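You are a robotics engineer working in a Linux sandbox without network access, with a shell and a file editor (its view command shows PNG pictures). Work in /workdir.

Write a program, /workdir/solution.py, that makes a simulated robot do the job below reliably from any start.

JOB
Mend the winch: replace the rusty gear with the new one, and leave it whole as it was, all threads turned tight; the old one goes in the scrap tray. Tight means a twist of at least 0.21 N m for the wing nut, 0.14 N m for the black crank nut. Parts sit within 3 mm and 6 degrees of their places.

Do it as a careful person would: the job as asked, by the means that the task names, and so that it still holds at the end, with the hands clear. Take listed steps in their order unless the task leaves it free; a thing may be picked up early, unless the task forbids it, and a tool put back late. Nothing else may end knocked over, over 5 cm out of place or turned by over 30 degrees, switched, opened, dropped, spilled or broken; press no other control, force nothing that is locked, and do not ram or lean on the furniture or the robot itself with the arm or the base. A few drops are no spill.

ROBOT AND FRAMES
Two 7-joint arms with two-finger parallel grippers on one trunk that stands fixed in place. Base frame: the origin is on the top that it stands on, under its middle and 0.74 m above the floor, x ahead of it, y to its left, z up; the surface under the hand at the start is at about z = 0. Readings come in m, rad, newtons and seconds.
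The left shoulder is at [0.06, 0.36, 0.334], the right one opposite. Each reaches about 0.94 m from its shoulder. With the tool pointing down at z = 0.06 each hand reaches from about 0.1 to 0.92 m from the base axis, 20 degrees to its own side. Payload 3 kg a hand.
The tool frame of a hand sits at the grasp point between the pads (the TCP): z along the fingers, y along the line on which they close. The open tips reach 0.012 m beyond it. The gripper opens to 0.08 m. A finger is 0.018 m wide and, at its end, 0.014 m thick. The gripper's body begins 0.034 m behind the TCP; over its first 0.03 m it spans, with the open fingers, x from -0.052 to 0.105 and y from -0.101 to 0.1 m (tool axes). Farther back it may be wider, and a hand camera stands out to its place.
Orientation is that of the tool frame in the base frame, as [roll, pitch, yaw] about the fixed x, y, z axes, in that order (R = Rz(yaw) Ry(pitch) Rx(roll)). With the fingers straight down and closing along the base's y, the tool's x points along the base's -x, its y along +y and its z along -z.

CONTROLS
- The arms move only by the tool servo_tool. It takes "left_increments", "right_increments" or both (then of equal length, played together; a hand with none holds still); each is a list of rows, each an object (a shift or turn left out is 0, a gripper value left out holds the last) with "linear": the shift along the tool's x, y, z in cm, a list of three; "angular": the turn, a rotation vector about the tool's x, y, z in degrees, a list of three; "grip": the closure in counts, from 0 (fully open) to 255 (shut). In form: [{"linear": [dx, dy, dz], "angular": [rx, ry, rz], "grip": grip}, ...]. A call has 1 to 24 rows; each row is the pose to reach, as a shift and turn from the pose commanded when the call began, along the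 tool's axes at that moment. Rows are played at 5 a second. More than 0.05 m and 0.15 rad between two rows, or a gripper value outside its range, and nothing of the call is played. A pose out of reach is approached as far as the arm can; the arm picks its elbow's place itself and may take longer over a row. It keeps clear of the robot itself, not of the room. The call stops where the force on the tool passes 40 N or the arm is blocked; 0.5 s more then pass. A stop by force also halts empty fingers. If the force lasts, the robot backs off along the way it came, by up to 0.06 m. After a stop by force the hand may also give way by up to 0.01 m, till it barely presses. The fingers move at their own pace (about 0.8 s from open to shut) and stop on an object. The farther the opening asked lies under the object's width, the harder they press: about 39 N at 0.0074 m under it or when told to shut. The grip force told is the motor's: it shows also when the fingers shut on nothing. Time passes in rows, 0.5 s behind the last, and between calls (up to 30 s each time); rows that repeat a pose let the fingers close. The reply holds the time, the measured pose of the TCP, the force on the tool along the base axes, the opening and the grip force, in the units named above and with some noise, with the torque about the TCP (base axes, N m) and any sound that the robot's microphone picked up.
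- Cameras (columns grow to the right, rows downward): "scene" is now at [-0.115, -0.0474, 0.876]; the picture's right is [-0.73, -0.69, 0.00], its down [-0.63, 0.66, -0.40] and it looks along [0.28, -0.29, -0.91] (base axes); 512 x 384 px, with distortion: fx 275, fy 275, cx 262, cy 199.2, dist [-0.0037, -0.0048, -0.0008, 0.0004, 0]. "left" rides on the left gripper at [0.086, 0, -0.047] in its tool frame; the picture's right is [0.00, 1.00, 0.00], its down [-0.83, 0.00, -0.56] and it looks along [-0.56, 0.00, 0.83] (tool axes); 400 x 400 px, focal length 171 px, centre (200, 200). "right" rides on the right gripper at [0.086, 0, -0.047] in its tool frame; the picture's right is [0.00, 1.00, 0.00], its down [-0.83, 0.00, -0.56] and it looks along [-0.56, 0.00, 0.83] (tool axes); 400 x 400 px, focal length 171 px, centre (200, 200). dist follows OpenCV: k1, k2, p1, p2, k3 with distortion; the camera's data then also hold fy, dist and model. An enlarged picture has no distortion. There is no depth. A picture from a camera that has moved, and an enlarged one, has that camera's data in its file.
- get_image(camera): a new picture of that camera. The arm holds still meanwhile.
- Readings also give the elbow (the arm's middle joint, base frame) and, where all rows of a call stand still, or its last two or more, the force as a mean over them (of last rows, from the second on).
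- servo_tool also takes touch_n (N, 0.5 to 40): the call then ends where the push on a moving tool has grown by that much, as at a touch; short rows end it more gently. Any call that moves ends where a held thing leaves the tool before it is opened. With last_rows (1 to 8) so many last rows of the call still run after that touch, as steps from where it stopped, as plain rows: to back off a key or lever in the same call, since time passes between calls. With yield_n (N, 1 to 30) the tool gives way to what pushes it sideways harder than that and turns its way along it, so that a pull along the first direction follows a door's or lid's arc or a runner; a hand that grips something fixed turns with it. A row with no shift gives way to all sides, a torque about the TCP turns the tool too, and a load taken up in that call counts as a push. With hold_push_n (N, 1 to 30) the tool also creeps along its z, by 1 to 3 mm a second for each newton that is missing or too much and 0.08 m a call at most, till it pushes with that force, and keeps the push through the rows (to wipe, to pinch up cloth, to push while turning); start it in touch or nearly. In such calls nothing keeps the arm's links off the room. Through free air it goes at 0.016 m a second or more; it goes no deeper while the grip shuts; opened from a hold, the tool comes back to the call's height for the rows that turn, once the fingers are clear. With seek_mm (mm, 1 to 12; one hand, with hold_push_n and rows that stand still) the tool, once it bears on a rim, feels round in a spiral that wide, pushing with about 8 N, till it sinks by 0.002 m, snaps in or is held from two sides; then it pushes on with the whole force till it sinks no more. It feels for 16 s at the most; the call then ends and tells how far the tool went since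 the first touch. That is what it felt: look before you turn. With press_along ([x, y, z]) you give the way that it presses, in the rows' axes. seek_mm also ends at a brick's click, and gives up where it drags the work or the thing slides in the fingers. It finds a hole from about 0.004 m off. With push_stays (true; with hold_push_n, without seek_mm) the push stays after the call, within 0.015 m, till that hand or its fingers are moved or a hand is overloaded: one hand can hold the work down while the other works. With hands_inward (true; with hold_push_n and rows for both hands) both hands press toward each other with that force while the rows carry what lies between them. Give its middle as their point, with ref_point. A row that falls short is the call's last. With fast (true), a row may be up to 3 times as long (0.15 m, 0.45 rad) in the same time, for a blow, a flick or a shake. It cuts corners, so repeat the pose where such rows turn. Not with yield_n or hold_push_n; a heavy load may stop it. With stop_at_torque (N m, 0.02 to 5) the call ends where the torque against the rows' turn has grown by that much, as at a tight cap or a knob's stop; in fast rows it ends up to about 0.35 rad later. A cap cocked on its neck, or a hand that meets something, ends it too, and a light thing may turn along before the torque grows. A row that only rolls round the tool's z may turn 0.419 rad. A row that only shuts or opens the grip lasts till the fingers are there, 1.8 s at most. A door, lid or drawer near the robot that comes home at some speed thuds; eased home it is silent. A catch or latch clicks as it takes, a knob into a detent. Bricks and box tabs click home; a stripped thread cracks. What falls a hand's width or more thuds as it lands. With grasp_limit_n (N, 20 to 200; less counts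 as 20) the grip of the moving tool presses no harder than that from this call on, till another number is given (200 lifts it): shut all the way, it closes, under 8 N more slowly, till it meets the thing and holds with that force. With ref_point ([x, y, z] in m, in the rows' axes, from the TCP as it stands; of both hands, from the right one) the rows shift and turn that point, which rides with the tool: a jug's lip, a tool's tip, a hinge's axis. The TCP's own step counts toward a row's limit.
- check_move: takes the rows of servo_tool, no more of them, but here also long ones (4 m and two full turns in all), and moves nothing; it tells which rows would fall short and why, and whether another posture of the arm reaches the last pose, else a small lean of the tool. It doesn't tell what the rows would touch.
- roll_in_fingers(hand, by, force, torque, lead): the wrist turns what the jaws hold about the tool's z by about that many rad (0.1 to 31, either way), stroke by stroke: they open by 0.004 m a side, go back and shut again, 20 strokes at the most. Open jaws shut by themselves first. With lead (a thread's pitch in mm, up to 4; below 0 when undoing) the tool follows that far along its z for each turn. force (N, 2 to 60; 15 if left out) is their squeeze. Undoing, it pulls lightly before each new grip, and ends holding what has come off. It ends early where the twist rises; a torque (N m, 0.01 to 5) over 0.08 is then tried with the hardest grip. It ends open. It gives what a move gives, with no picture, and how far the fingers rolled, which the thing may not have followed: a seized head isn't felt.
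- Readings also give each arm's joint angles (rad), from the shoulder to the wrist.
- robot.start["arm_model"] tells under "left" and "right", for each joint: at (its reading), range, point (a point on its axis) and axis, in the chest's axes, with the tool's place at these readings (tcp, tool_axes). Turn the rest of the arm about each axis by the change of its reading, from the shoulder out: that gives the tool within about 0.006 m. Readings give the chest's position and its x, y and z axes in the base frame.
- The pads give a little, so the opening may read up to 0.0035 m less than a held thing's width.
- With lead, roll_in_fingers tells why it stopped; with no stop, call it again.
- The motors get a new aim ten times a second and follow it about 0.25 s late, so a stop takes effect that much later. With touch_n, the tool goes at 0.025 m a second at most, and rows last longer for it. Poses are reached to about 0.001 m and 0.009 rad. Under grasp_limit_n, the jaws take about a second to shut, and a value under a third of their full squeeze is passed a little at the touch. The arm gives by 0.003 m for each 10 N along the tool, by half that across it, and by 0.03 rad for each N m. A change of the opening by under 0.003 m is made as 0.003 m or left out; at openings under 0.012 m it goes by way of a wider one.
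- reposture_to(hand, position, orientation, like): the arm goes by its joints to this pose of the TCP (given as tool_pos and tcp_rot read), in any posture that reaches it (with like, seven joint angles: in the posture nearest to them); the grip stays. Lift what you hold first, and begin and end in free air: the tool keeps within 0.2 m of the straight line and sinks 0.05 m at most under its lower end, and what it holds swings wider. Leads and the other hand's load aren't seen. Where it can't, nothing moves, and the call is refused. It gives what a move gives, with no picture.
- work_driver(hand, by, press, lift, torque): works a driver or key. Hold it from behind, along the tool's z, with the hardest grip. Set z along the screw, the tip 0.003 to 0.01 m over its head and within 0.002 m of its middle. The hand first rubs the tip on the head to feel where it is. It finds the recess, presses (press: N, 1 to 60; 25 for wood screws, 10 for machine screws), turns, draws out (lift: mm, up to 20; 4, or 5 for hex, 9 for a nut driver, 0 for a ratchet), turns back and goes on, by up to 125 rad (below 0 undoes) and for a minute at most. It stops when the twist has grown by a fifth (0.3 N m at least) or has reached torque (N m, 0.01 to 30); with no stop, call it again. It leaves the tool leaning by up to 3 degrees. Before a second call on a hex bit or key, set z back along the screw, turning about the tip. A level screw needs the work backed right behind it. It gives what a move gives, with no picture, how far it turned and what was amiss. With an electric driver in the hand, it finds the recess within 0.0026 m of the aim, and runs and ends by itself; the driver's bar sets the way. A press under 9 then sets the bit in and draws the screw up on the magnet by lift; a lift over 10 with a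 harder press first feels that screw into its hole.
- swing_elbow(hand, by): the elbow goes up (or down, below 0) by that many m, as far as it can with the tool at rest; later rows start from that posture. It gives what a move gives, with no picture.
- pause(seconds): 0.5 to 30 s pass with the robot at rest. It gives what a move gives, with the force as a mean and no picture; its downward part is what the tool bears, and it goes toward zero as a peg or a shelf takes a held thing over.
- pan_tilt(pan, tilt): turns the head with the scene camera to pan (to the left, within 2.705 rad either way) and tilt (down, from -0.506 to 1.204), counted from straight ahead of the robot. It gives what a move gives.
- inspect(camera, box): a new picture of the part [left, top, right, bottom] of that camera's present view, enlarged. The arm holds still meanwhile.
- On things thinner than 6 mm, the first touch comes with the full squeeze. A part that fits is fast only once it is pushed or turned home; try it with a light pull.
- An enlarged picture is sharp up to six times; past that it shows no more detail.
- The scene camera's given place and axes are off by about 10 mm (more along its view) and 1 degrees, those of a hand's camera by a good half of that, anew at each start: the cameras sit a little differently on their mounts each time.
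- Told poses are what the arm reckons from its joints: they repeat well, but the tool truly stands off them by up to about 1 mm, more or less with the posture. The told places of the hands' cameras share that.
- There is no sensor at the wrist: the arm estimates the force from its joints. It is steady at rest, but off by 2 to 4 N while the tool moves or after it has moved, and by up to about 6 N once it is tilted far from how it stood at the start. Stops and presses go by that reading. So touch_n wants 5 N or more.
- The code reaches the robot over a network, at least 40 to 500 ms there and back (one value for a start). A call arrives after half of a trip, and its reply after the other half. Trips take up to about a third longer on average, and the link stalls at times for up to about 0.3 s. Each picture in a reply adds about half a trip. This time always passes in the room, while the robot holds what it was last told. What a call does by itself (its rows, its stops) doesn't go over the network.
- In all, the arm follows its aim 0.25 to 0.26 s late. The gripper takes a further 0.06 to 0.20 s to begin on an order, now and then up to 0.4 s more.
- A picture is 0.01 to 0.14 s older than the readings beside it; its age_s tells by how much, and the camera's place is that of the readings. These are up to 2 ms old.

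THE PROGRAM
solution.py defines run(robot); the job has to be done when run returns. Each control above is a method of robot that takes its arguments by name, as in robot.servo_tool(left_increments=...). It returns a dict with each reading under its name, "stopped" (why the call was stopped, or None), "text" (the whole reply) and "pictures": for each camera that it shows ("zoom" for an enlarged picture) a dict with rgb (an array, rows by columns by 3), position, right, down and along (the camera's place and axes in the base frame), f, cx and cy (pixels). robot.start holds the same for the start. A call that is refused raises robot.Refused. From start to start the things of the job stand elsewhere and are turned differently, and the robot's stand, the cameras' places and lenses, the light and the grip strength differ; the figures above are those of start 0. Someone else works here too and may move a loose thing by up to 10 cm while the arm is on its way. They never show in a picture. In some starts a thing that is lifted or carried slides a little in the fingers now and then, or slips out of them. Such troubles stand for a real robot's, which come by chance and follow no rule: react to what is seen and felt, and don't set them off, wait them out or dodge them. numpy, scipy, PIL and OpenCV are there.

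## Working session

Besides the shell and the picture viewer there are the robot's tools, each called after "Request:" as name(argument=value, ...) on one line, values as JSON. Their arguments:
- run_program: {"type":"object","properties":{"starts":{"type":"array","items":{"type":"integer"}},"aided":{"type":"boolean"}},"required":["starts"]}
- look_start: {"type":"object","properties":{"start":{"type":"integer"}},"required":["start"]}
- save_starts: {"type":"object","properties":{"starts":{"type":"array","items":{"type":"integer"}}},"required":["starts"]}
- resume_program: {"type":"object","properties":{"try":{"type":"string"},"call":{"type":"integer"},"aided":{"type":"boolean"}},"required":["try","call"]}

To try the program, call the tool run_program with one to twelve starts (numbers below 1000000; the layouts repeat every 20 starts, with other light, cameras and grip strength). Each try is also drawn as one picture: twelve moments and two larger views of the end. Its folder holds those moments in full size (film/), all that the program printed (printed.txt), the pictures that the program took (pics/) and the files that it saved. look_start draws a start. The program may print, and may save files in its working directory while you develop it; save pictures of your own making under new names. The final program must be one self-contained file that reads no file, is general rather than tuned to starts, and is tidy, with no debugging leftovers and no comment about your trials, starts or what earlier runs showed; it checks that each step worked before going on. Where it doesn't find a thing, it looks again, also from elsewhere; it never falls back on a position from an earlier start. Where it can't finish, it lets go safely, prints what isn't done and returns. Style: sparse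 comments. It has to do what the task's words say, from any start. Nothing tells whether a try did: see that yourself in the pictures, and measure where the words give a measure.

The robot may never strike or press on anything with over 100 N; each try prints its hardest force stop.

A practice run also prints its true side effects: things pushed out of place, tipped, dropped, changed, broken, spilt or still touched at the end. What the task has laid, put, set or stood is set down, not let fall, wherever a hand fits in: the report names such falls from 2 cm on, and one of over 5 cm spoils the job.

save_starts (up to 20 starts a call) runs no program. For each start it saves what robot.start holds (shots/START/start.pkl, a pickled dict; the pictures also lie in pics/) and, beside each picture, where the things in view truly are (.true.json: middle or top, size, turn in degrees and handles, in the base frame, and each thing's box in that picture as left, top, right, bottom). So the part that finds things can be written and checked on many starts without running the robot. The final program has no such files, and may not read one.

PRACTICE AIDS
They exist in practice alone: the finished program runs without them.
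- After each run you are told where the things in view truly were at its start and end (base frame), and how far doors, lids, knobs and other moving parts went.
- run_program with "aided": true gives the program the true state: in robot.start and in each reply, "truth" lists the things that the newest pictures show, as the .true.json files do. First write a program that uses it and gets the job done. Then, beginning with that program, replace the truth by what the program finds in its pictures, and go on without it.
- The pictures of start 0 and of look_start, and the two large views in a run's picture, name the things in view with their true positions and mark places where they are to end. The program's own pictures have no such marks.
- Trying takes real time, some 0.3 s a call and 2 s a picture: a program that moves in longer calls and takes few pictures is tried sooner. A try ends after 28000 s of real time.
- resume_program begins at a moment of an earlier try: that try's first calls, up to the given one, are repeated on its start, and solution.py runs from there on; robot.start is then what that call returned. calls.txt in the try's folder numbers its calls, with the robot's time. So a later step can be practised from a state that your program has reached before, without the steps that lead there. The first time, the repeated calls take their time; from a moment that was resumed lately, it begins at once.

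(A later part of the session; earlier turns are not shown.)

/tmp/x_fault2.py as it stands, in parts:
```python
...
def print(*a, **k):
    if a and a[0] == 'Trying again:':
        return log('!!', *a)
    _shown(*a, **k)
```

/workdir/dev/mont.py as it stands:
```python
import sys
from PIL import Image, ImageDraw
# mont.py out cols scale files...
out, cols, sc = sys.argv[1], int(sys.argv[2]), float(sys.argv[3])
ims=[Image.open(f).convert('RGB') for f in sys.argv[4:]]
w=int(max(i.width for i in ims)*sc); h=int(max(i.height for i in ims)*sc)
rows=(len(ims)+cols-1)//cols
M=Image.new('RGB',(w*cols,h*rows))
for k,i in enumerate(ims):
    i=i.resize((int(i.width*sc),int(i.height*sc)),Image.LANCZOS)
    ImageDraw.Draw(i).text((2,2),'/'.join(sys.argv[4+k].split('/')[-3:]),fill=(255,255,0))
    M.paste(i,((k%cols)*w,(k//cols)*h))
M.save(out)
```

View /workdir/runs/118_start613/film.png

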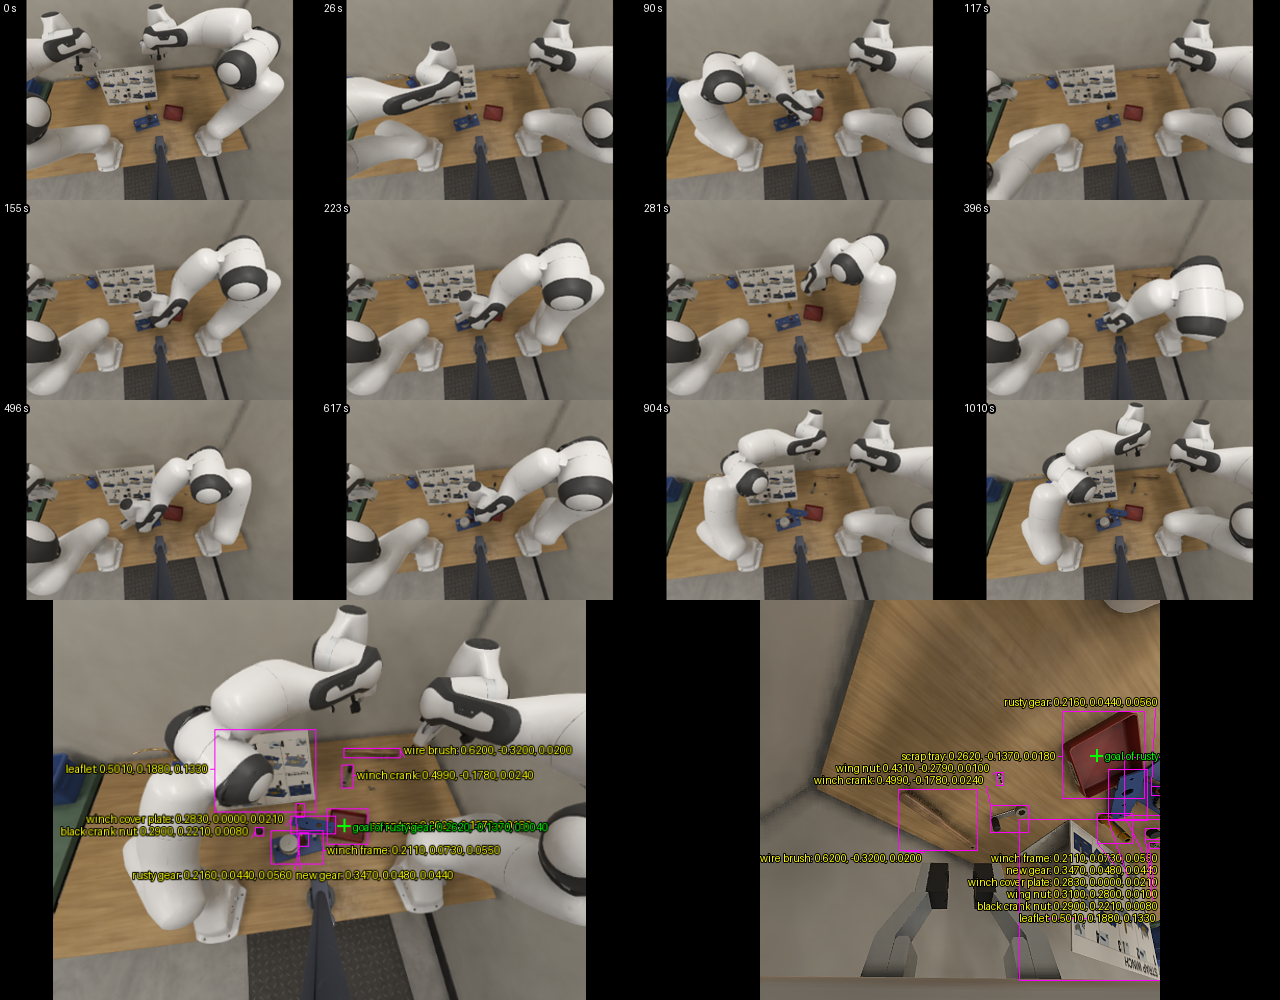

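```bash
cd /workdir && cat src/80_job.py
```

```text
STROKE = PI / 2  # the wrist turns a nut this far to either side of its middle
FIRM = 0.43  # N m: tight for any of the nuts, with room for the friction of the part under it
CREEP = 0.04  # rad by which tightening the black nut turns the crank along


class Job(Hands):
    def __init__(self, robot):
        super().__init__(robot)
        self.arm = None  # the arm that works on the winch

    def plan_slide(self, places, costs):
        """The easiest arm, hold and place to slide the winch to."""
        winch, overlap, foot, options = self.winch, self.bench.overlap, self.winch.outline()[::6], []
        near, wide = self.heights(winch, margin=0), self.heights(winch, margin=0.035)
        for hold, arm in itertools.product(winch.holds(), self.arms):
            start, ends = winch.pose @ hold, places @ hold
            total = costs + winch.effort(places, hold) + 3 * (arm.strain(start) + arm.strain(ends)) + 0.02 * abs(arm.wrist(start))
            for k in (total + 3 * overlap(wide, ends, BODY).clip(0)).argsort()[:60]:
                way = winch.sweep(places[k], hold)
                if overlap(near, way, foot).max() < 0.002 and overlap(near, way @ hold, BODY).max() < 0:
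                    tight = overlap(wide, way, foot).max().clip(0) + overlap(wide, way @ hold, BODY).max().clip(0)
                    options.append((total[k] + 3 * (tight + arm.strain(way @ hold).max()), arm, hold, way))
        for _, arm, hold, way in sorted(options, key=lambda option: option[0])[:80]:
            if self.feasible(arm, arm.strain(way @ hold).max(), way[2::2] @ hold, way[0] @ hold):
                return arm, hold, way[-1]
        raise NoWay('the winch cannot be moved to where it is needed')

    def slide_winch(self, places, costs):
        winch = self.winch
        arm, hold, place = self.plan_slide(places, costs)
        hold = self.grasp(arm, winch, hold)
        arm.held = winch
        arm.follow(winch.sweep(place, hold) @ hold, 0.005, 0.03)
        self.release(arm)
        self.sight(arm, winch)
        if norm((winch.pose - place)[:2, 3]) > 0.015 or abs(heading(inverse(place) @ winch.pose)) > 0.15:
            raise Setback('the winch did not follow the hand')

    def awkward(self, arm, places):
        """For each place: how far the winch's pins lie out of easy reach, and how deep the hand on them cuts into things."""
        pins = np.array([[-STUD, 0, 0], [STUD, 0, 0], [SPINDLE, 0, 0]])
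        swept = np.concatenate([pin + 0.11 * circle(16) + 0.105 * Z for pin in pins])
        crowding = arm.crowding(pins @ places[:, :3, :3].transpose(0, 2, 1) + places[:, None, :3, 3]).max(1)
        return crowding + self.bench.overlap(self.heights(self.winch, margin=0.005), places, swept).clip(0)

    def errands(self, arm):
        return sum(0.01 * (arm.crowding(self.where(thing)[:3, 3]) > 0.01) for thing in (self.new, self.tray))

    def choose_arm(self):
        self.arm = min(self.arms, key=lambda arm: self.awkward(arm, self.winch.pose[None])[0] + self.errands(arm))

    def work_places(self, arms):
        """Places for the winch, and how badly each suits the work of one of these arms."""
        now = self.winch.pose
        places = np.array([moved(T, shift) for T in turned(now, np.linspace(-1.2, 1.2, 13)) for shift in grid(0.25, 0.0125)])
        places = places[np.min([arm.crowding(places[:, :3, 3]) for arm in arms], 0) < 0.01]
        costs = np.min([20 * self.awkward(arm, places) + self.errands(arm) for arm in arms], 0)
        costs += 20 * self.bench.overlap(self.heights(self.winch, margin=0.025), places, self.winch.outline()[::6]).clip(0)
        return places, costs + np.linalg.norm((places - now)[:, :3, 3], axis=1)

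    def make_room(self):
        """Chooses the arm for the work; a winch that stands too near the robot is slid clear of it."""
        self.choose_arm()
        if self.awkward(self.arm, self.winch.pose[None])[0] > 0.015:
            self.slide_winch(*self.work_places(self.arms))
            self.choose_arm()

    def draw_back(self, part):
        """Slides the winch away from a part that lies beside it."""

        def gap(places):
            local = np.linalg.inv(places) @ part.pose
            return np.hypot((abs(local[..., 0, 3]) - STUD).clip(0), local[..., 1, 3])

        if gap(self.winch.pose) > 0.15:
            raise NoWay('there is no way to get at the %s' % part.name)
        part.lost = True
        places, costs = self.work_places([self.arm])
        farther = gap(places) > gap(self.winch.pose) + 0.025
        self.slide_winch(places[farther], (costs + 4 * (0.15 - gap(places)).clip(0))[farther])
        part.lost = False

    def bring_out(self, part, user):
        """Parks a part for that arm, or at least makes room for a hold on it."""
        try:
            self.park(part, [self.arm] if part in self.winch.fitted else self.arms, user)
        except NoWay:
            if part not in self.loose():
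                raise
            with contextlib.suppress(NoWay):
                return self.drag(part)
            self.draw_back(part)

    def arrange(self, part, user, planner):
        """The planner's plan for a part; while it has none, the part is moved to where it suits that arm better."""
        for attempt in range(7):
            plan = planner()
            if plan:
                return plan
            self.shunned += [self.where(part)] * (attempt > 1)
            self.bring_out(part, user)
        raise Stuck('the %s cannot be taken in the way that is needed' % part.name)

    def tidy(self):
        """Parks the parts that have dropped onto other things or close to them, as far as a hand gets at them."""
        for part in sorted(self.loose(self.winch, self.tray), key=lambda part: -part.corners()[:, 2].min()):
            if part.stray and self.heights(part, margin=0.04)[self.bench.footprint(part.corners())].max() > 0:
                with contextlib.suppress(NoWay):
                    self.park(part, self.arms, self.arm)

    def put_back(self):
        off = inverse(self.origin) @ self.winch.pose
        if norm(off[:2, 3]) > 0.025 or abs(heading(off)) > 0.3:
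            misses = grid(0.01, 0.005, (X, Y, 10 * Z))
            self.slide_winch(np.array([self.origin @ level([x, y, 0], yaw) for x, y, yaw in misses]), abs(misses) @ [3, 3, 0.3])

    def calibrate(self):
        """Fits the camera's mount and the winch to close pictures from three sides."""
        arm, winch, views, poses = self.arm, self.winch, [], []
        for wrist in (-1.7, 0, 1.7):
            self.travel(arm, arm.over(winch.pose[:3, 3] + 0.15 * Z, wrist), 0.04)
            views.append(arm.look(np.r_[winch.corners(), apply(arm.at, fingertips(arm.width))], 0.02))
            self.trace(views[-1], winch)
            poses.append(fit(views[-1:], winch.shape, winch.pose, (0.01, 0.01, 0.01, 0.03, 0.03, 0.2)))
        if max(norm((T - poses[0])[:3, 3]) for T in poses) > 0.015:
            raise Setback('the winch has moved')
        T = reconcile(views, winch.shape, poses)
        arm.mount.error[:3] += T[2, 3] * arm.mount.told[2, :3]
        winch.pose = level(T[:3, 3] * [1, 1, 0], heading(T))
        for part in [self.crank] + self.wings:
            self.trace_fitted(views[-1], part)
        self.crank.seat = winch.fitted[self.crank]

    def on_axis(self, nut, wrist, height):
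        """The tool's pose on a nut that stands that high over its seat."""
        return self.arm.over(apply(self.winch.pose @ nut.seat, nut.grip + height * Z), wrist)

    def spiral(self, nut, start, end, swing, lift=0.0):
        """Poses that turn the hand about the nut's axis and follow its thread."""
        wrists = np.linspace(start, end, 1 + min(23, math.ceil(abs(end - start) / swing)))
        return [self.on_axis(nut, wrist, nut.height(wrist - start) + lift) for wrist in wrists]

    def note(self, nut, angle, wrist):
        nut.undone += angle
        seat = inverse(self.winch.pose) @ self.on_axis(nut, wrist, nut.height()) @ inverse(hand(nut.grip, 0))
        self.winch.take(nut, seat)

    def turn_nut(self, nut, start, end, swing=0.32, **options):
        """Turns a nut with the fingers as they are; gives the wrist's angle reached, and whether the twist stopped it."""
        arm = self.arm
        lead = math.copysign(nut.play * (arm.width > nut.width + 0.005), end - start)
        stopped = arm.play(self.spiral(nut, arm.wrist(arm.goal), end + lead, swing), **options)
        reached = np.clip(arm.wrist(arm.goal) - lead, min(start, end), max(start, end))
        self.note(nut, reached - start, reached)
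        if stopped and 'torque' not in stopped and not (lead and 'left the tool' in stopped):
            raise Setback('the hand was stopped on the %s' % nut.name)
        return reached, bool(stopped)

    def regrip(self, nut, start, end):
        """Lets the nut go, turns back and takes it again for driving."""
        arm, height = self.arm, nut.height()
        if abs(arm.joints[2]) > 1:
            arm.jaws(nut.opening)
            arm.straighten()
        rows = [(wrist, 0) for wrist in np.linspace(arm.wrist(arm.goal), start, 3)]
        rows += [(wrist, nut.hop) for wrist in np.linspace(start, end, 9)]
        rows += [(end, share * nut.hop) for share in (0.6, 0.3, 0, 0)]
        poses = [self.on_axis(nut, wrist, height + above) for wrist, above in rows]
        stopped = arm.play(poses, {2: nut.opening, len(rows) - 1: nut.driving})
        if stopped or (arm.at - arm.goal)[2, 3] > 0.002 and arm.force[2] > 4 or not (nut.driving or arm.grips(nut.width)):
            raise Setback('the fingers missed the %s' % nut.name)

    def comes_off(self):
        """Tells by a light pull whether the nut in the fingers is free."""
        arm = self.arm
        start, z = arm.goal, arm.at[2, 3]
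        for height in (0.003, 0.005):
            arm.play([moved(start, (z - start[2, 3] + height) * Z)] * 2)
            if arm.at[2, 3] - z < height - 0.002 or arm.force[2] < -7:
                arm.play([start])
                return False
        return True

    def grasp_nut(self, nut, wrist):
        """Takes a nut on its thread with the wrist as near to that angle as it goes; gives the angle."""
        arm, holds = self.arm, nut.holds()
        angles = [arm.wrist(self.where(nut) @ hold) for hold in holds]
        self.grasp(arm, nut, holds[np.argmin([abs(angle - wrist) + 10 * (abs(angle) > 2.4) for angle in angles])])
        return arm.wrist(arm.at)

    def unscrew(self, nut):
        """Runs a nut up its thread, and keeps hold of it for the last turn."""
        arm = self.arm
        wrist = self.grasp_nut(nut, -STROKE)
        for _ in range(30):
            if nut.undone > 0.9 * THREAD and arm.grips(nut.width) and self.comes_off():
                nut.in_hand = inverse(hand(nut.grip, 0))
                return self.lift(arm, nut)
            if wrist > STROKE - 0.1 and nut.driving and nut.undone + PI > 0.9 * THREAD:
                arm.jaws(nut.opening + 0.005)
                wrist = self.grasp_nut(nut, -STROKE)
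            elif wrist > STROKE - 0.1:
                self.regrip(nut, wrist, wrist - PI)
                wrist -= PI
            wrist = self.turn_nut(nut, wrist, STROKE, stop_at_torque=0.7)[0]
        raise Stuck('the %s does not come off' % nut.name)

    def take_off(self, part):
        if isinstance(part, Nut) and part in self.winch.fitted:
            self.unscrew(part)
        for arm in self.arms:
            if arm.held:
                self.park(arm.held, [arm], self.arm)
        if part in self.winch.fitted:
            self.park(part, [self.arm], self.arm)
        self.tidy()

    def in_tray(self, part):
        return part in self.loose() and (abs(apply(inverse(self.tray.pose), part.corners()))[:, :2] < [0.078, 0.063]).all()

    def tray_plan(self, arms, freedom):
        shifts, freedom = grid(0.03, 0.015) * [1.5, 1, 1], max(freedom, self.old.fallen())
        stance = self.old.stances(freedom)[0]
        places = np.array([self.tray.pose @ level(shift + 0.004 * Z, yaw) @ stance
                           for shift in shifts for yaw in np.arange(12) * PI / 6])
        return self.choose(self.old, places, np.repeat(np.linalg.norm(shifts, axis=1), 12), arms, freedom)

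    def scrap(self):
        """Takes the rusty gear to the tray, by way of the bench if one hand can't do it."""
        old, tray = self.old, self.tray
        if self.in_tray(old):
            return
        plan = self.arrange(old, min(self.arms, key=lambda arm: arm.crowding(tray.pose[:3, 3])),
                            lambda: self.tray_plan([self.arm], 0) or old in self.loose() and self.tray_plan(self.arms, 1))
        arm, place = plan[0], inverse(tray.pose) @ self.take_up(old, plan)
        self.travel(arm, moved(tray.pose @ place, 0.05 * Z) @ inverse(old.in_hand))
        self.trace(arm.look(tray.corners(), 0.025), tray)
        self.set_down(arm, tray.pose @ place)
        if not self.in_tray(old):
            raise Setback('the rusty gear is not in the tray')

    def seat_plan(self, part, seats):
        places = np.array([self.winch.pose @ seat for seat in seats])
        plan = not part.fallen() and self.choose(part, places, np.zeros(len(places)), [self.arm], seats=True)
        return plan if plan and plan[0] is self.arm else None

    def fetch(self, part, seats):
        """Picks a part up; gives the one of these seats that suits the wrist best."""
        plan = self.arrange(part, self.arm, lambda: self.seat_plan(part, seats))
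        return inverse(self.winch.pose) @ self.take_up(part, plan)

    def vantage(self, wanted):
        """A pose beside the wanted one, from which the camera sees the winch past the held plate."""
        arm, winch, plate = self.arm, self.winch, self.plate
        poses = np.array([moved(wanted, shift) for shift in grid(0.16, 0.02, [winch.pose[:3, 1]])])
        poses[:, 2, 3] += (self.bench.overlap(self.heights(), poses, self.load(plate, plate.in_hand, arm.width)) + 0.018).clip(0)
        eye, points = (inverse(plate.in_hand) @ arm.mount.true())[:3, 3], apply(winch.pose, winch.outline()[::6])
        hidden = [plate.shape.hides(apply(inverse(T @ plate.in_hand), points), eye).mean() for T in poses]
        costs = hidden + 6 * arm.strain(poses) + 2 * np.linalg.norm((poses - wanted)[:, :3, 3], axis=1)
        return next((T for T in poses[costs.argsort()] if self.feasible(arm, arm.strain(T), [T], T)), wanted)

    def align(self, part, seat, height):
        """Brings the held part that high over its seat, after a look at both."""
        arm, winch = self.arm, self.winch

        def over(above):
            return winch.pose @ moved(seat, (height + above) * Z) @ inverse(part.in_hand)

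        self.travel(arm, self.vantage(over(0.022)) if part is self.plate else over(0.022))
        view = arm.look(winch.corners(), 0.025)
        self.trace(view, winch)
        if part is self.crank:
            self.trace_fitted(view, self.new)
        self.go(arm, over(0.022))
        if self.trace_held(arm):
            arm.move(over(0.022))
        if max(arm.lower(over(0.01)), arm.lower(over(0))) > 0.003:
            self.start_over(part, 'met something over the winch')

    def start_over(self, part, reason):
        """Takes the held part back to the bench, to be gripped afresh."""
        self.lift(self.arm, part)
        self.park(part, [self.arm], self.arm)
        raise Setback('the %s %s' % (part.name, reason))

    def push_home(self, part, place, likely):
        """Lowers the held part onto its place. Where it catches, it is rubbed round lightly, then tried at less likely turns."""
        arm = self.arm
        sizes = np.r_[np.linspace(0.001, 0.003, 21), 0.002, 0, 0]
        shifts = sizes[:, None] * [turn(0.75 * k * Z)[0] for k in range(24)]
        for angle in sorted(part.tries, key=lambda angle: abs(angle - likely)):
            home = place @ level(0 * Z, angle) @ inverse(part.in_hand)
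            arm.follow([moved(home, (arm.goal - home)[2, 3] * Z)])
            for rubbed in (False, True):
                if arm.lower(moved(home, -0.004 * Z)) < 0.009:
                    if angle:
                        arm.follow([moved(place @ inverse(part.in_hand), (arm.at - home)[2, 3] * Z)], swing=0.03)
                    return
                if not rubbed:
                    arm.play([moved(arm.goal, shift) for shift in shifts], hold_push_n=4)
                    arm.goal = moved(arm.goal, (arm.at - arm.goal)[2, 3] * Z)
                arm.rise(arm.at[2, 3] + 0.002)
        self.start_over(part, 'does not go home')

    def is_home(self, part):
        return part in self.winch.fitted and (self.winch.fitted[part] - part.seat)[2, 3] < 0.003

    def put_on(self, part):
        arm, winch = self.arm, self.winch
        seat = level(part.seat[:3, 3], heading(self.crank.seat) + CREEP if part in (self.crank, self.new) else 0)
        if self.is_home(part) and abs(wrap(heading(winch.fitted[part]) - heading(seat), part.period)) < 0.08:
            return
        seat = self.fetch(part, turned(seat, np.arange(0, 6, part.period)))
        self.align(part, seat, PIN_TOP + 0.002 - seat[2, 3])
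        hexagon_off = wrap(heading(winch.fitted[self.new]) - heading(seat), self.new.period) if part is self.crank else 0
        self.push_home(part, winch.pose @ seat, hexagon_off)
        self.release(arm)
        winch.take(part, seat)
        self.sight(arm, part)
        if not self.is_home(part):
            raise Setback('the %s is not home' % part.name)
        if part is self.crank and abs(heading(inverse(seat) @ winch.fitted[part])) > 0.04:
            self.turn_home(part, seat)

    def turn_home(self, part, seat):
        """Turns a fitted part on its pin until it points the right way."""
        arm = self.arm
        hold = self.grasp(arm, part, min(part.holds(), key=lambda hold: arm.miss(self.where(part) @ hold)))
        arm.follow([self.winch.pose @ seat @ hold], swing=0.03)
        self.release(arm)
        self.winch.take(part, seat)
        self.sight(arm, part)

    def start_thread(self, nut):
        """Sets a nut on its thread and gives it the first half turn."""
        arm = self.arm
        nut.undone = THREAD
        self.fetch(nut, turned(nut.seat, np.arange(0, 6, nut.period or PI / 6)))
        hold = hand(nut.grip, hand_yaw(inverse(nut.in_hand)))
        self.align(nut, inverse(self.winch.pose) @ self.on_axis(nut, STROKE, 0) @ inverse(hold), nut.height() + 0.004)
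        skew = inverse(nut.in_hand @ hold)
        lift = arm.lower(self.on_axis(nut, STROKE, 0) @ skew, 5) - nut.height() - 0.001
        arm.play([T @ skew for T in self.spiral(nut, STROKE, -STROKE, 0.14, lift)])
        if self.comes_off():
            self.start_over(nut, 'did not catch the thread')
        arm.held = None
        self.note(nut, -2 * STROKE, -STROKE)

    def engage(self, nut):
        """Closes the fingers for driving."""
        arm = self.arm
        if abs(arm.width - max(nut.driving, nut.width)) > 0.004:
            arm.jaws(nut.driving)
        if not (nut.driving or arm.grips(nut.width)):
            raise Setback('the fingers missed the %s' % nut.name)

    def twist(self, nut):
        """How hard the fingers twist the nut: the change of the wrist's reading as they let go."""
        arm = self.arm
        arm.rest()
        loaded = arm.twist
        arm.jaws(nut.opening + 0.007)
        arm.rest()
        return loaded - arm.twist

    def screw_on(self, nut):
        """Runs a nut down its thread, and tightens it in small steps until it is firm three times, or tight for long."""
        arm = self.arm
        if nut in self.winch.fitted and nut.undone > THREAD - STROKE:
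            self.unscrew(nut)
        if nut in self.winch.fitted:
            wrist = self.grasp_nut(nut, STROKE)
        else:
            self.start_thread(nut)
            wrist = -STROKE
        twists, stopped, limit = [0.0], False, min(nut.undone, 0) - PI
        while sum(twist > FIRM for twist in twists) < 3 and sum(twist > nut.tight + 0.05 for twist in twists) < 15:
            if nut.undone < limit:
                raise Setback('the %s does not get tight' % nut.name)
            if wrist < 0.1 - STROKE:
                self.regrip(nut, wrist, wrist + PI)
                wrist += PI
            self.engage(nut)
            if nut.undone > 0.5 and twists[-1] < 0.1 and not stopped:
                wrist, stopped = self.turn_nut(nut, wrist, max(wrist - nut.undone + 0.3, -STROKE), stop_at_torque=0.45)
            else:
                step = 0.05 if stopped or max(twists[-3:]) > 0.15 else 0.12
                wrist, stopped = self.turn_nut(nut, wrist, wrist - step, 0.06)
                twists.append(self.twist(nut))
        arm.rise(arm.goal[2, 3] + 0.03)
        if nut.undone > THREAD / 3:
            self.unscrew(nut)
            self.start_over(nut, 'jammed on its thread')
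        print('The %s is tight: %.2f N m.' % (nut.name, sorted(twists)[-3]))

    def steps(self):
        """What is to be done, in order: the words for it, the method and its arguments."""
        steps = [('find the things', self.survey), ('make room', self.make_room), ('measure the winch', self.calibrate)]
        steps += [('take the %s off' % part.name, self.take_off, part) for part in self.stack[::-1]]
        steps += [('scrap the rusty gear', self.scrap)]
        steps += [('fit the %s' % part.name, self.screw_on if isinstance(part, Nut) else self.put_on, part)
                  for part in [self.new] + self.stack]
        return steps + [('put the winch back', self.put_back), ('clear the hands', self.make_way)]

    def recover(self):
        """Gets the hands clear, and finds what was lost."""
        for arm in self.arms:
            arm.goal = arm.at
            if arm.held is self.winch or not arm.held and arm.at[2, 3] < OVER:
                arm.let_go(0.006)
                arm.retreat(OVER + 0.02)
            elif arm.held:
                self.lift(arm, arm.held)
            arm.unfold()
        for thing in self.loose():
            if thing.lost:
                self.find(thing)

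    def do(self, step, *parts):
        for attempt in range(12):
            try:
                if attempt:
                    self.recover()
                return step(*parts)
            except (Setback, self.robot.Refused) as trouble:
                print('Trying again:', trouble)
        raise Stuck('too many setbacks')

    def give_up(self):
        """Puts down what the hands hold, and takes them away."""
        for arm in self.arms:
            if arm.held not in (None, self.winch):
                    self.lift(arm, arm.held)
                    self.park(arm.held, [arm], arm)
                if arm.held:
                    arm.lower(moved(arm.goal, -arm.goal[2, 3] * Z))
                arm.let_go(GAP)
                arm.rise(HIGH)


def run(robot):
    job = Job(robot)
    steps = job.steps()
    for k, (_, *step) in enumerate(steps):
        try:
            job.do(*step)
        except Exception as trouble:  # whatever it is, the hands let go safely
            job.give_up()
            print('Stopped: %s. Not done: %s.' % (trouble, ', '.join(words for words, *_ in steps[k:])))
            return
    print('The winch is mended.')
```

```bash
cd /workdir && P=runs/118_start613/pics; python dev/mont.py /tmp/m.png 4 0.5 $P/322_zoom.png $P/326_zoom.png $P/335_zoom.png $P/337_zoom.png $P/339_zoom.png $P/342_zoom.png $P/344_zoom.png $P/354_zoom.png $P/358_zoom.png $P/368_zoom.png $P/373_zoom.png $P/383_zoom.png $P/386_zoom.png $P/388_zoom.png $P/390_zoom.png $P/393_zoom.png; python dev/mont.py /tmp/m2.png 4 0.5 $P/396_zoom.png $P/400_zoom.png $P/404_zoom.png $P/413_zoom.png $P/420_zoom.png $P/426_zoom.png $P/428_zoom.png $P/431_zoom.png $P/433_zoom.png $P/439_zoom.png $P/441_zoom.png $P/445_zoom.png; python -c "
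from PIL import Image
print(Image.open('/tmp/m.png').size)"; sed -n 290,419p runs/118_start613/calls.txt | cut -c1-150
```

```text
(800, 800)
290 617.5 s servo_tool
291 618.9 s servo_tool
292 620.1 s pause
293 620.2 s inspect
294 621.3 s pause
295 621.4 s inspect
296 630.4 s pause
297 630.5 s inspect
298 637.9 s servo_tool
299 639.0 s pause
300 639.1 s inspect
301 643.0 s pause
302 643.0 s inspect
303 649.4 s servo_tool
304 651.2 s servo_tool
305 653.0 s servo_tool
306 655.0 s servo_tool
307 655.1 s check_move
308 660.5 s servo_tool
309 665.0 s servo_tool
310 666.1 s pause
311 666.2 s inspect
312 667.5 s servo_tool
313 671.1 s servo_tool
314 672.2 s pause
315 672.3 s inspect
316 673.4 s servo_tool
317 675.6 s servo_tool
318 677.0 s servo_tool
319 678.0 s servo_tool
320 679.4 s servo_tool
321 680.2 s servo_tool
322 681.9 s check_move
323 683.3 s servo_tool
324 684.4 s pause
325 684.5 s inspect
326 685.7 s servo_tool
327 689.2 s servo_tool
328 690.3 s pause
329 690.4 s inspect
330 691.6 s servo_tool
331 693.6 s servo_tool
332 694.9 s servo_tool
333 696.4 s servo_tool
334 697.8 s servo_tool
335 698.8 s servo_tool
336 700.9 s check_move
337 702.5 s servo_tool
338 703.5 s pause
339 703.6 s inspect
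340 705.9 s servo_tool
341 706.9 s pause
342 707.0 s inspect
343 708.2 s pause
344 708.2 s inspect
345 717.3 s pause
346 717.4 s inspect
347 724.7 s pause
348 724.8 s inspect
349 732.1 s servo_tool
350 733.2 s pause
351 733.3 s inspect
352 737.9 s check_move
353 742.9 s servo_tool
354 744.0 s pause
355 744.1 s inspect
356 745.3 s servo_tool
357 749.0 s servo_tool
358 750.1 s pause
359 750.2 s inspect
360 751.3 s servo_tool
361 753.5 s servo_tool
362 754.6 s servo_tool
363 759.4 s servo_tool
364 760.2 s servo_tool
365 764.4 s servo_tool
366 765.5 s pause
367 765.5 s inspect
368 767.1 s servo_tool
369 775.1 s servo_tool
370 777.5 s servo_tool
371 778.5 s servo_tool
372 779.2 s servo_tool
373 780.3 s pause
374 780.4 s inspect
375 782.2 s servo_tool
376 783.6 s servo_tool
377 784.3 s servo_tool
378 785.5 s servo_tool
379 786.6 s pause
380 786.7 s inspect
381 788.0 s pause
382 788.1 s inspect
383 795.6 s servo_tool
384 796.7 s pause
385 796.7 s inspect
386 797.9 s pause
387 798.0 s inspect
388 831.0 s servo_tool
389 832.2 s servo_tool
390 833.3 s swing_elbow
391 834.4 s pause
392 834.4 s inspect
393 835.6 s pause
394 835.7 s inspect
395 864.6 s swing_elbow
396 869.2 s servo_tool
397 870.3 s pause
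398 870.4 s inspect
399 871.5 s pause
400 871.6 s inspect
401 903.6 s servo_tool
402 904.7 s pause
403 904.8 s inspect
404 905.9 s pause
405 906.0 s inspect
406 935.9 s pause
407 936.0 s inspect
408 970.2 s servo_tool
409 971.1 s swing_elbow
410 972.2 s pause
411 972.3 s inspect
412 975.2 s pause
413 975.3 s inspect
414 976.4 s pause
415 976.5 s inspect
416 1006.1 s servo_tool
417 1007.1 s servo_tool
418 1008.0 s swing_elbow
419 1009.7 s servo_tool
```

```bash
cd /workdir && cat src/60_eyes.py
```

```text
class Eyes:
    """Keeps track of where the things are."""

    def __init__(self, robot):
        self.robot, self.bench, self.chance = robot, Bench(), np.random.default_rng(0)
        self.arms = [Arm(robot, side) for side in ('right', 'left')]
        self.old, self.new = gear('rusty gear', 'rust'), gear('new gear', 'gold')
        self.plate, self.crank, self.knob = cover_plate(), crank(), black_nut()
        self.wings = [wing_nut(-STUD), wing_nut(STUD)]
        self.stack = [self.plate, *self.wings, self.crank, self.knob]
        self.winch = Winch([self.old] + self.stack)
        self.tray = Thing('scrap tray', {'red': tray_shape()}, PI)
        self.origin = None  # where the winch belongs

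    def where(self, thing):
        return self.winch.pose @ self.winch.fitted[thing] if thing in self.winch.fitted else thing.pose

    def loose(self, *apart):
        held = [arm.held for arm in self.arms]
        return [thing for thing in [self.winch, self.tray, self.old, self.new] + self.stack
                if thing.pose is not None and thing not in [*held, *apart]]

    def heights(self, *apart, margin=0.015):
        return self.bench.heights([(thing.shape, thing.pose) for thing in self.loose(*apart) if not thing.lost], margin)

    def around(self, thing):
        """The shapes that may hide a thing."""
        held = [(arm.held.shape, arm.at @ arm.held.in_hand) for arm in self.arms if arm.held not in (None, thing)]
        return [(other.shape, other.pose) for other in self.loose(thing) if not other.lost] + held

    def patches(self, view, thing):
        """Where a picture shows the thing's colour, at the height of its mark."""
        z, area = thing.resting(np.eye(3))[1][2], norm(np.ptp(thing.mark.corners(), axis=0) / 2) ** 2
        return [view.on_level(uv, z) for uv in blobs(view, thing.colour, z, 0.1 * area, 3.5 * area)]

    def floors(self, thing, point):
        """The heights at which a fallen part may lie there: on the winch's foot or plate, on the bench, or on a small part."""
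        if self.winch.covers(point):
            return 0.009, 0.058
        near = any(norm((other.pose[:3, 3] - point)[:2]) < thing.extent() for other in self.loose(thing, self.winch))
        return (0, 0.016) if near else (0,)

    def any_way_up(self, view, part, point):
        """The pose of a part that may be propped anyhow: a rough search over all its turns, then ever finer ones."""
        others, uv = self.around(part), view.project(point)
        lying = [part.resting(R) for R in Rotation.from_quat(self.chance.normal(size=(3000, 4))).as_matrix()]
        poses = [moved(T, view.on_level(uv, mark[2]) - mark) for T, mark in lying]
        for spread, step in zip((0.12, 0.07, 0.04), part.extent() / np.array([12, 18, 25])):
            ranked = search([view], part.shape, poses, grid(5 * step, step), step, others)[:60]
            best = [T for _, T in sorted(ranked, key=lambda entry: -entry[0] * (0.3 + part.coloured(view, entry[1])))[:12]]
            poses = [pose(middle, turn(tilt)) @ moved(T, -middle) for T in best
                     for middle in [centre(apply(T, part.shape.corners()))] for tilt in self.chance.normal(0, spread, (25, 3))]
        return match([view], part.shape, poses, grid(2 * step, step), step, PROPPED, others)

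    def merit(self, views, thing, T, quality):
        """How well a fitted pose explains the pictures, colours included; 0 if it can't be the thing."""
        share = np.mean([thing.coloured(view, T) for view in views])
        twin = any(other.name == thing.name and norm((self.where(other) - T)[:2, 3]) < 0.015
                   for other in self.loose(thing) + list(self.winch.fitted))
        return quality * share * (quality > 0.4 and share > 0.2 and not twin and not thing.belied(views[0], T))

    def identify(self, views, thing, point, falls=(), thorough=False):
        """How well the patch seen toward a point fits the thing (0 if it isn't that), and in which pose."""
        found, step, others = [], thing.extent() / 25, self.around(thing)
        for fall, floor in itertools.product([0 * Z, *falls], (0, 0.009, 0.016, 0.058) if len(falls) else (0,)):
            T, mark = thing.resting(turn(fall))
            middle = views[0].on_level(views[0].project(point), floor + mark[2])
            if not len(falls) or floor in self.floors(thing, middle):
                span, spread = (2 * PI, FALLEN) if fall.any() else (thing.period + 0.01, ON_BENCH)
                poses = [level(middle, yaw) @ moved(T, -mark) for yaw in np.arange(0, span, 0.1)]
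                found.append(match(views, thing.shape, poses, grid(12 * step, step), step, spread, others))
        if thorough and len(falls) and all(quality < 0.7 for _, quality in found):
            found.append(self.any_way_up(views[0], thing, point))
        rated = [(0, 0, None)] + [(self.merit(views, thing, T, quality), quality, T) for T, quality in found]
        return max(rated, key=lambda entry: entry[0])[1:]

    def spot(self, views, thing):
        """Looks for a standing thing at each patch of its colour; tells whether it is there."""
        tried, found = [], [(0, None)]
        for point in (point for view in views for point in self.patches(view, thing)):
            showing = [view for view in views if view.inside(view.project(point), 10)]
            near = sorted(showing, key=lambda view: -view.scale(point))[:3]
            if near and found[-1][0] < 0.58 and all(norm(point - other) > thing.extent() / 3 for other in tried):
                tried.append(point)
                found.append(self.identify(near, thing, point))
        thing.pose = max(found, key=lambda entry: entry[0])[1]
        return thing.pose is not None

    def trace(self, view, thing):
        """Refines the pose of a thing on the bench."""
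        standing = lean(thing.pose) < 0.1 and thing.pose[2, 3] < 0.002
        spread = ON_BENCH if standing else FALLEN
        for span, reach, step in ((0.04 if thing is self.winch else 0.3, 0.008, 0.001), (0.5, 0.024, 0.002)):
            poses = turned(thing.pose, thing.turns(span, 3 * step))
            T, quality = match([view], thing.shape, poses, grid(reach, step), step, spread, self.around(thing))
            if quality > thing.SEEN - thing.faint + 5 * (reach - 0.008) and not thing.belied(view, T):
                return thing.place(level(T[:3, 3] * [1, 1, 0], heading(T)) if standing else T)
        thing.lost = True
        raise Setback('the %s is not where it was' % thing.name)

    def trace_fitted(self, view, part):
        """Refines the turn, height and tilt of a part on the winch; tells whether it is seen there."""
        winch, seat = self.winch, self.winch.fitted[part]
        winch.give_up(part)
        found, whole_pin = [], np.arange(-0.002, 0.032, 0.001) + part.seat[2, 3] - seat[2, 3]
        for span, heights, sags in ((0.1, [-0.001, 0, 0.001], [part.sag]), (PI, whole_pin, part.sags)):
            poses = [T for sag in sags for T in turned(part.pose @ sag, part.turns(span))]
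            found.append(match([view], part.shape, poses, np.outer(heights, Z), 0.001, ON_PIN, self.around(part)))
        T, quality = found[int(found[1][1] > found[0][1] + 0.05)]
        seen = quality > part.SEEN and quality * part.coloured(view, T) > 0.16
        if seen:
            z = T[2, 3] if abs(T[2, 3] - seat[2, 3]) > 0.003 else seat[2, 3]
            seat = level(np.r_[seat[:2, 3], z], heading(T) - heading(winch.pose))
        winch.take(part, seat, lean(T) * seen)
        return seen

    def trace_held(self, arm):
        """Looks whether the held part has slid in the fingers, and notes how it sits then."""
        part = arm.held
        view = arm.look(apply(arm.at @ part.in_hand, part.shape.corners()), 0.02)
        axes, before = view.tool[:3, :3], view.tool @ part.in_hand
        quality = support([view], part.shape, fit([view], part.shape, before, IN_HAND, axes=axes, reaches=(3, 2, 1.5)))
        shifts, found = grid(0.012, 0.001, axes.T[::2] * [[0.5], [1]]), [(0, before)]
        for turns, handicap in SLIDES if quality < 0.75 else ():
            poses = [view.tool @ pose(R=turn(vector)) @ part.in_hand for vector in turns]
            T, better = match([view], part.shape, poses, shifts, 0.001, SLID, axes=axes)
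            found.append((better - handicap, T))
        better, T = max(found, key=lambda entry: entry[0])
        slid = better > max(0.55, quality + 0.2)
        if slid:
            part.in_hand = inverse(view.tool) @ T
        return slid

    def sight(self, arm, thing):
        """A close look at a thing that is about to be touched, or has just been."""
        fitted = thing in self.winch.fitted
        whole = self.winch if fitted else thing
        view = arm.look(whole.corners(), 0.025)
        unhidden, every = (len(view.visible(whole.shape, whole.pose, others)[0]) for others in (self.around(whole), ()))
        if unhidden >= 0.4 * every:
            self.trace(view, whole)
        if fitted and not self.trace_fitted(view, thing):
            self.winch.give_up(thing)
            thing.lost = True
            raise Setback('the %s is not on the winch' % thing.name)

    def on_seat(self, arm, part):
        """Looks whether a lost part has dropped onto its pin."""
        last = part.pose
        if norm((self.winch.pose @ part.seat - last)[:2, 3]) > 0.04:
            return False
        view = arm.look(self.winch.corners(), 0.025)
        self.winch.take(part, level(part.seat[:3, 3], heading(last) - heading(self.winch.pose)))
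        with contextlib.suppress(Setback):
            self.trace(view, self.winch)
        self.winch.lost = False
        seen = self.trace_fitted(view, part)
        if not seen:
            self.winch.give_up(part)
            part.pose, part.lost = last, True
        return seen

    def guesses(self, arm, thing, reach, thorough):
        """Close pictures of the patches of a lost thing's colour near its last place, each with the pose that fits it."""
        last = thing.pose[:3, 3] * [1, 1, 0]
        wide = arm.look(last + reach * circle(8), thing.extent())
        points = [p for p in self.patches(wide, thing) + [last] if norm(p - last) < reach + thing.extent()]
        found = []
        for k, point in enumerate(sorted(points, key=lambda p: norm(p - last))[:8]):
            view = arm.look(point[None], 2 * thing.extent())
            quality, T = self.identify([view], thing, point, thing.falls, thorough and k < 4)
            if quality:
                found.append((view, T))
            if quality > 0.75:
                break
        return found

    def second_look(self, arm, thing, view, guess):
        """How well a guess holds from another side, and the pose that both pictures show."""
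        views, others, found = [view, arm.look(apply(guess, thing.shape.corners()), 0.025)], self.around(thing), []
        middle = centre(apply(guess, thing.shape.corners()))
        ray = unit(middle - view.camera()[:3, 3])
        tipped = [pose(middle, turn(tilt)) @ moved(guess, -middle) for tilt in grid(0.4, 0.08, unit(np.cross(ray, [X, Y])))]
        lying = turned(guess, thing.turns(0.2)), grid(0.003, 0.001), FALLEN if lean(guess) > 0.05 else ON_BENCH, 0
        propped = tipped, grid(0.025, 0.001, [ray]), PROPPED, 0.05
        for poses, shifts, spread, handicap in (lying, propped):
            T = match(views, thing.shape, poses, shifts, 0.001, spread, others)[0]
            each = [support([one], thing.shape, fit([one], thing.shape, T, np.full(6, 0.001), others, reaches=(3, 2)), others)
                    for one in views]
            found.append(((min(each) + np.mean(each)) / 2 - handicap, T))
        return max(found, key=lambda entry: entry[0])

    def found_at(self, thing, T):
        if thing is self.winch:
            self.origin = T @ inverse(thing.pose) @ self.origin
        stayed = norm(centre(apply(T, thing.shape.corners())) - centre(thing.corners())) < 0.005
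        thing.faint, thing.stray = min(thing.faint + 0.05, 0.15) * stayed, True
        thing.place(T)
        self.bench.bare |= self.bench.footprint(thing.corners(), 0.01)
```

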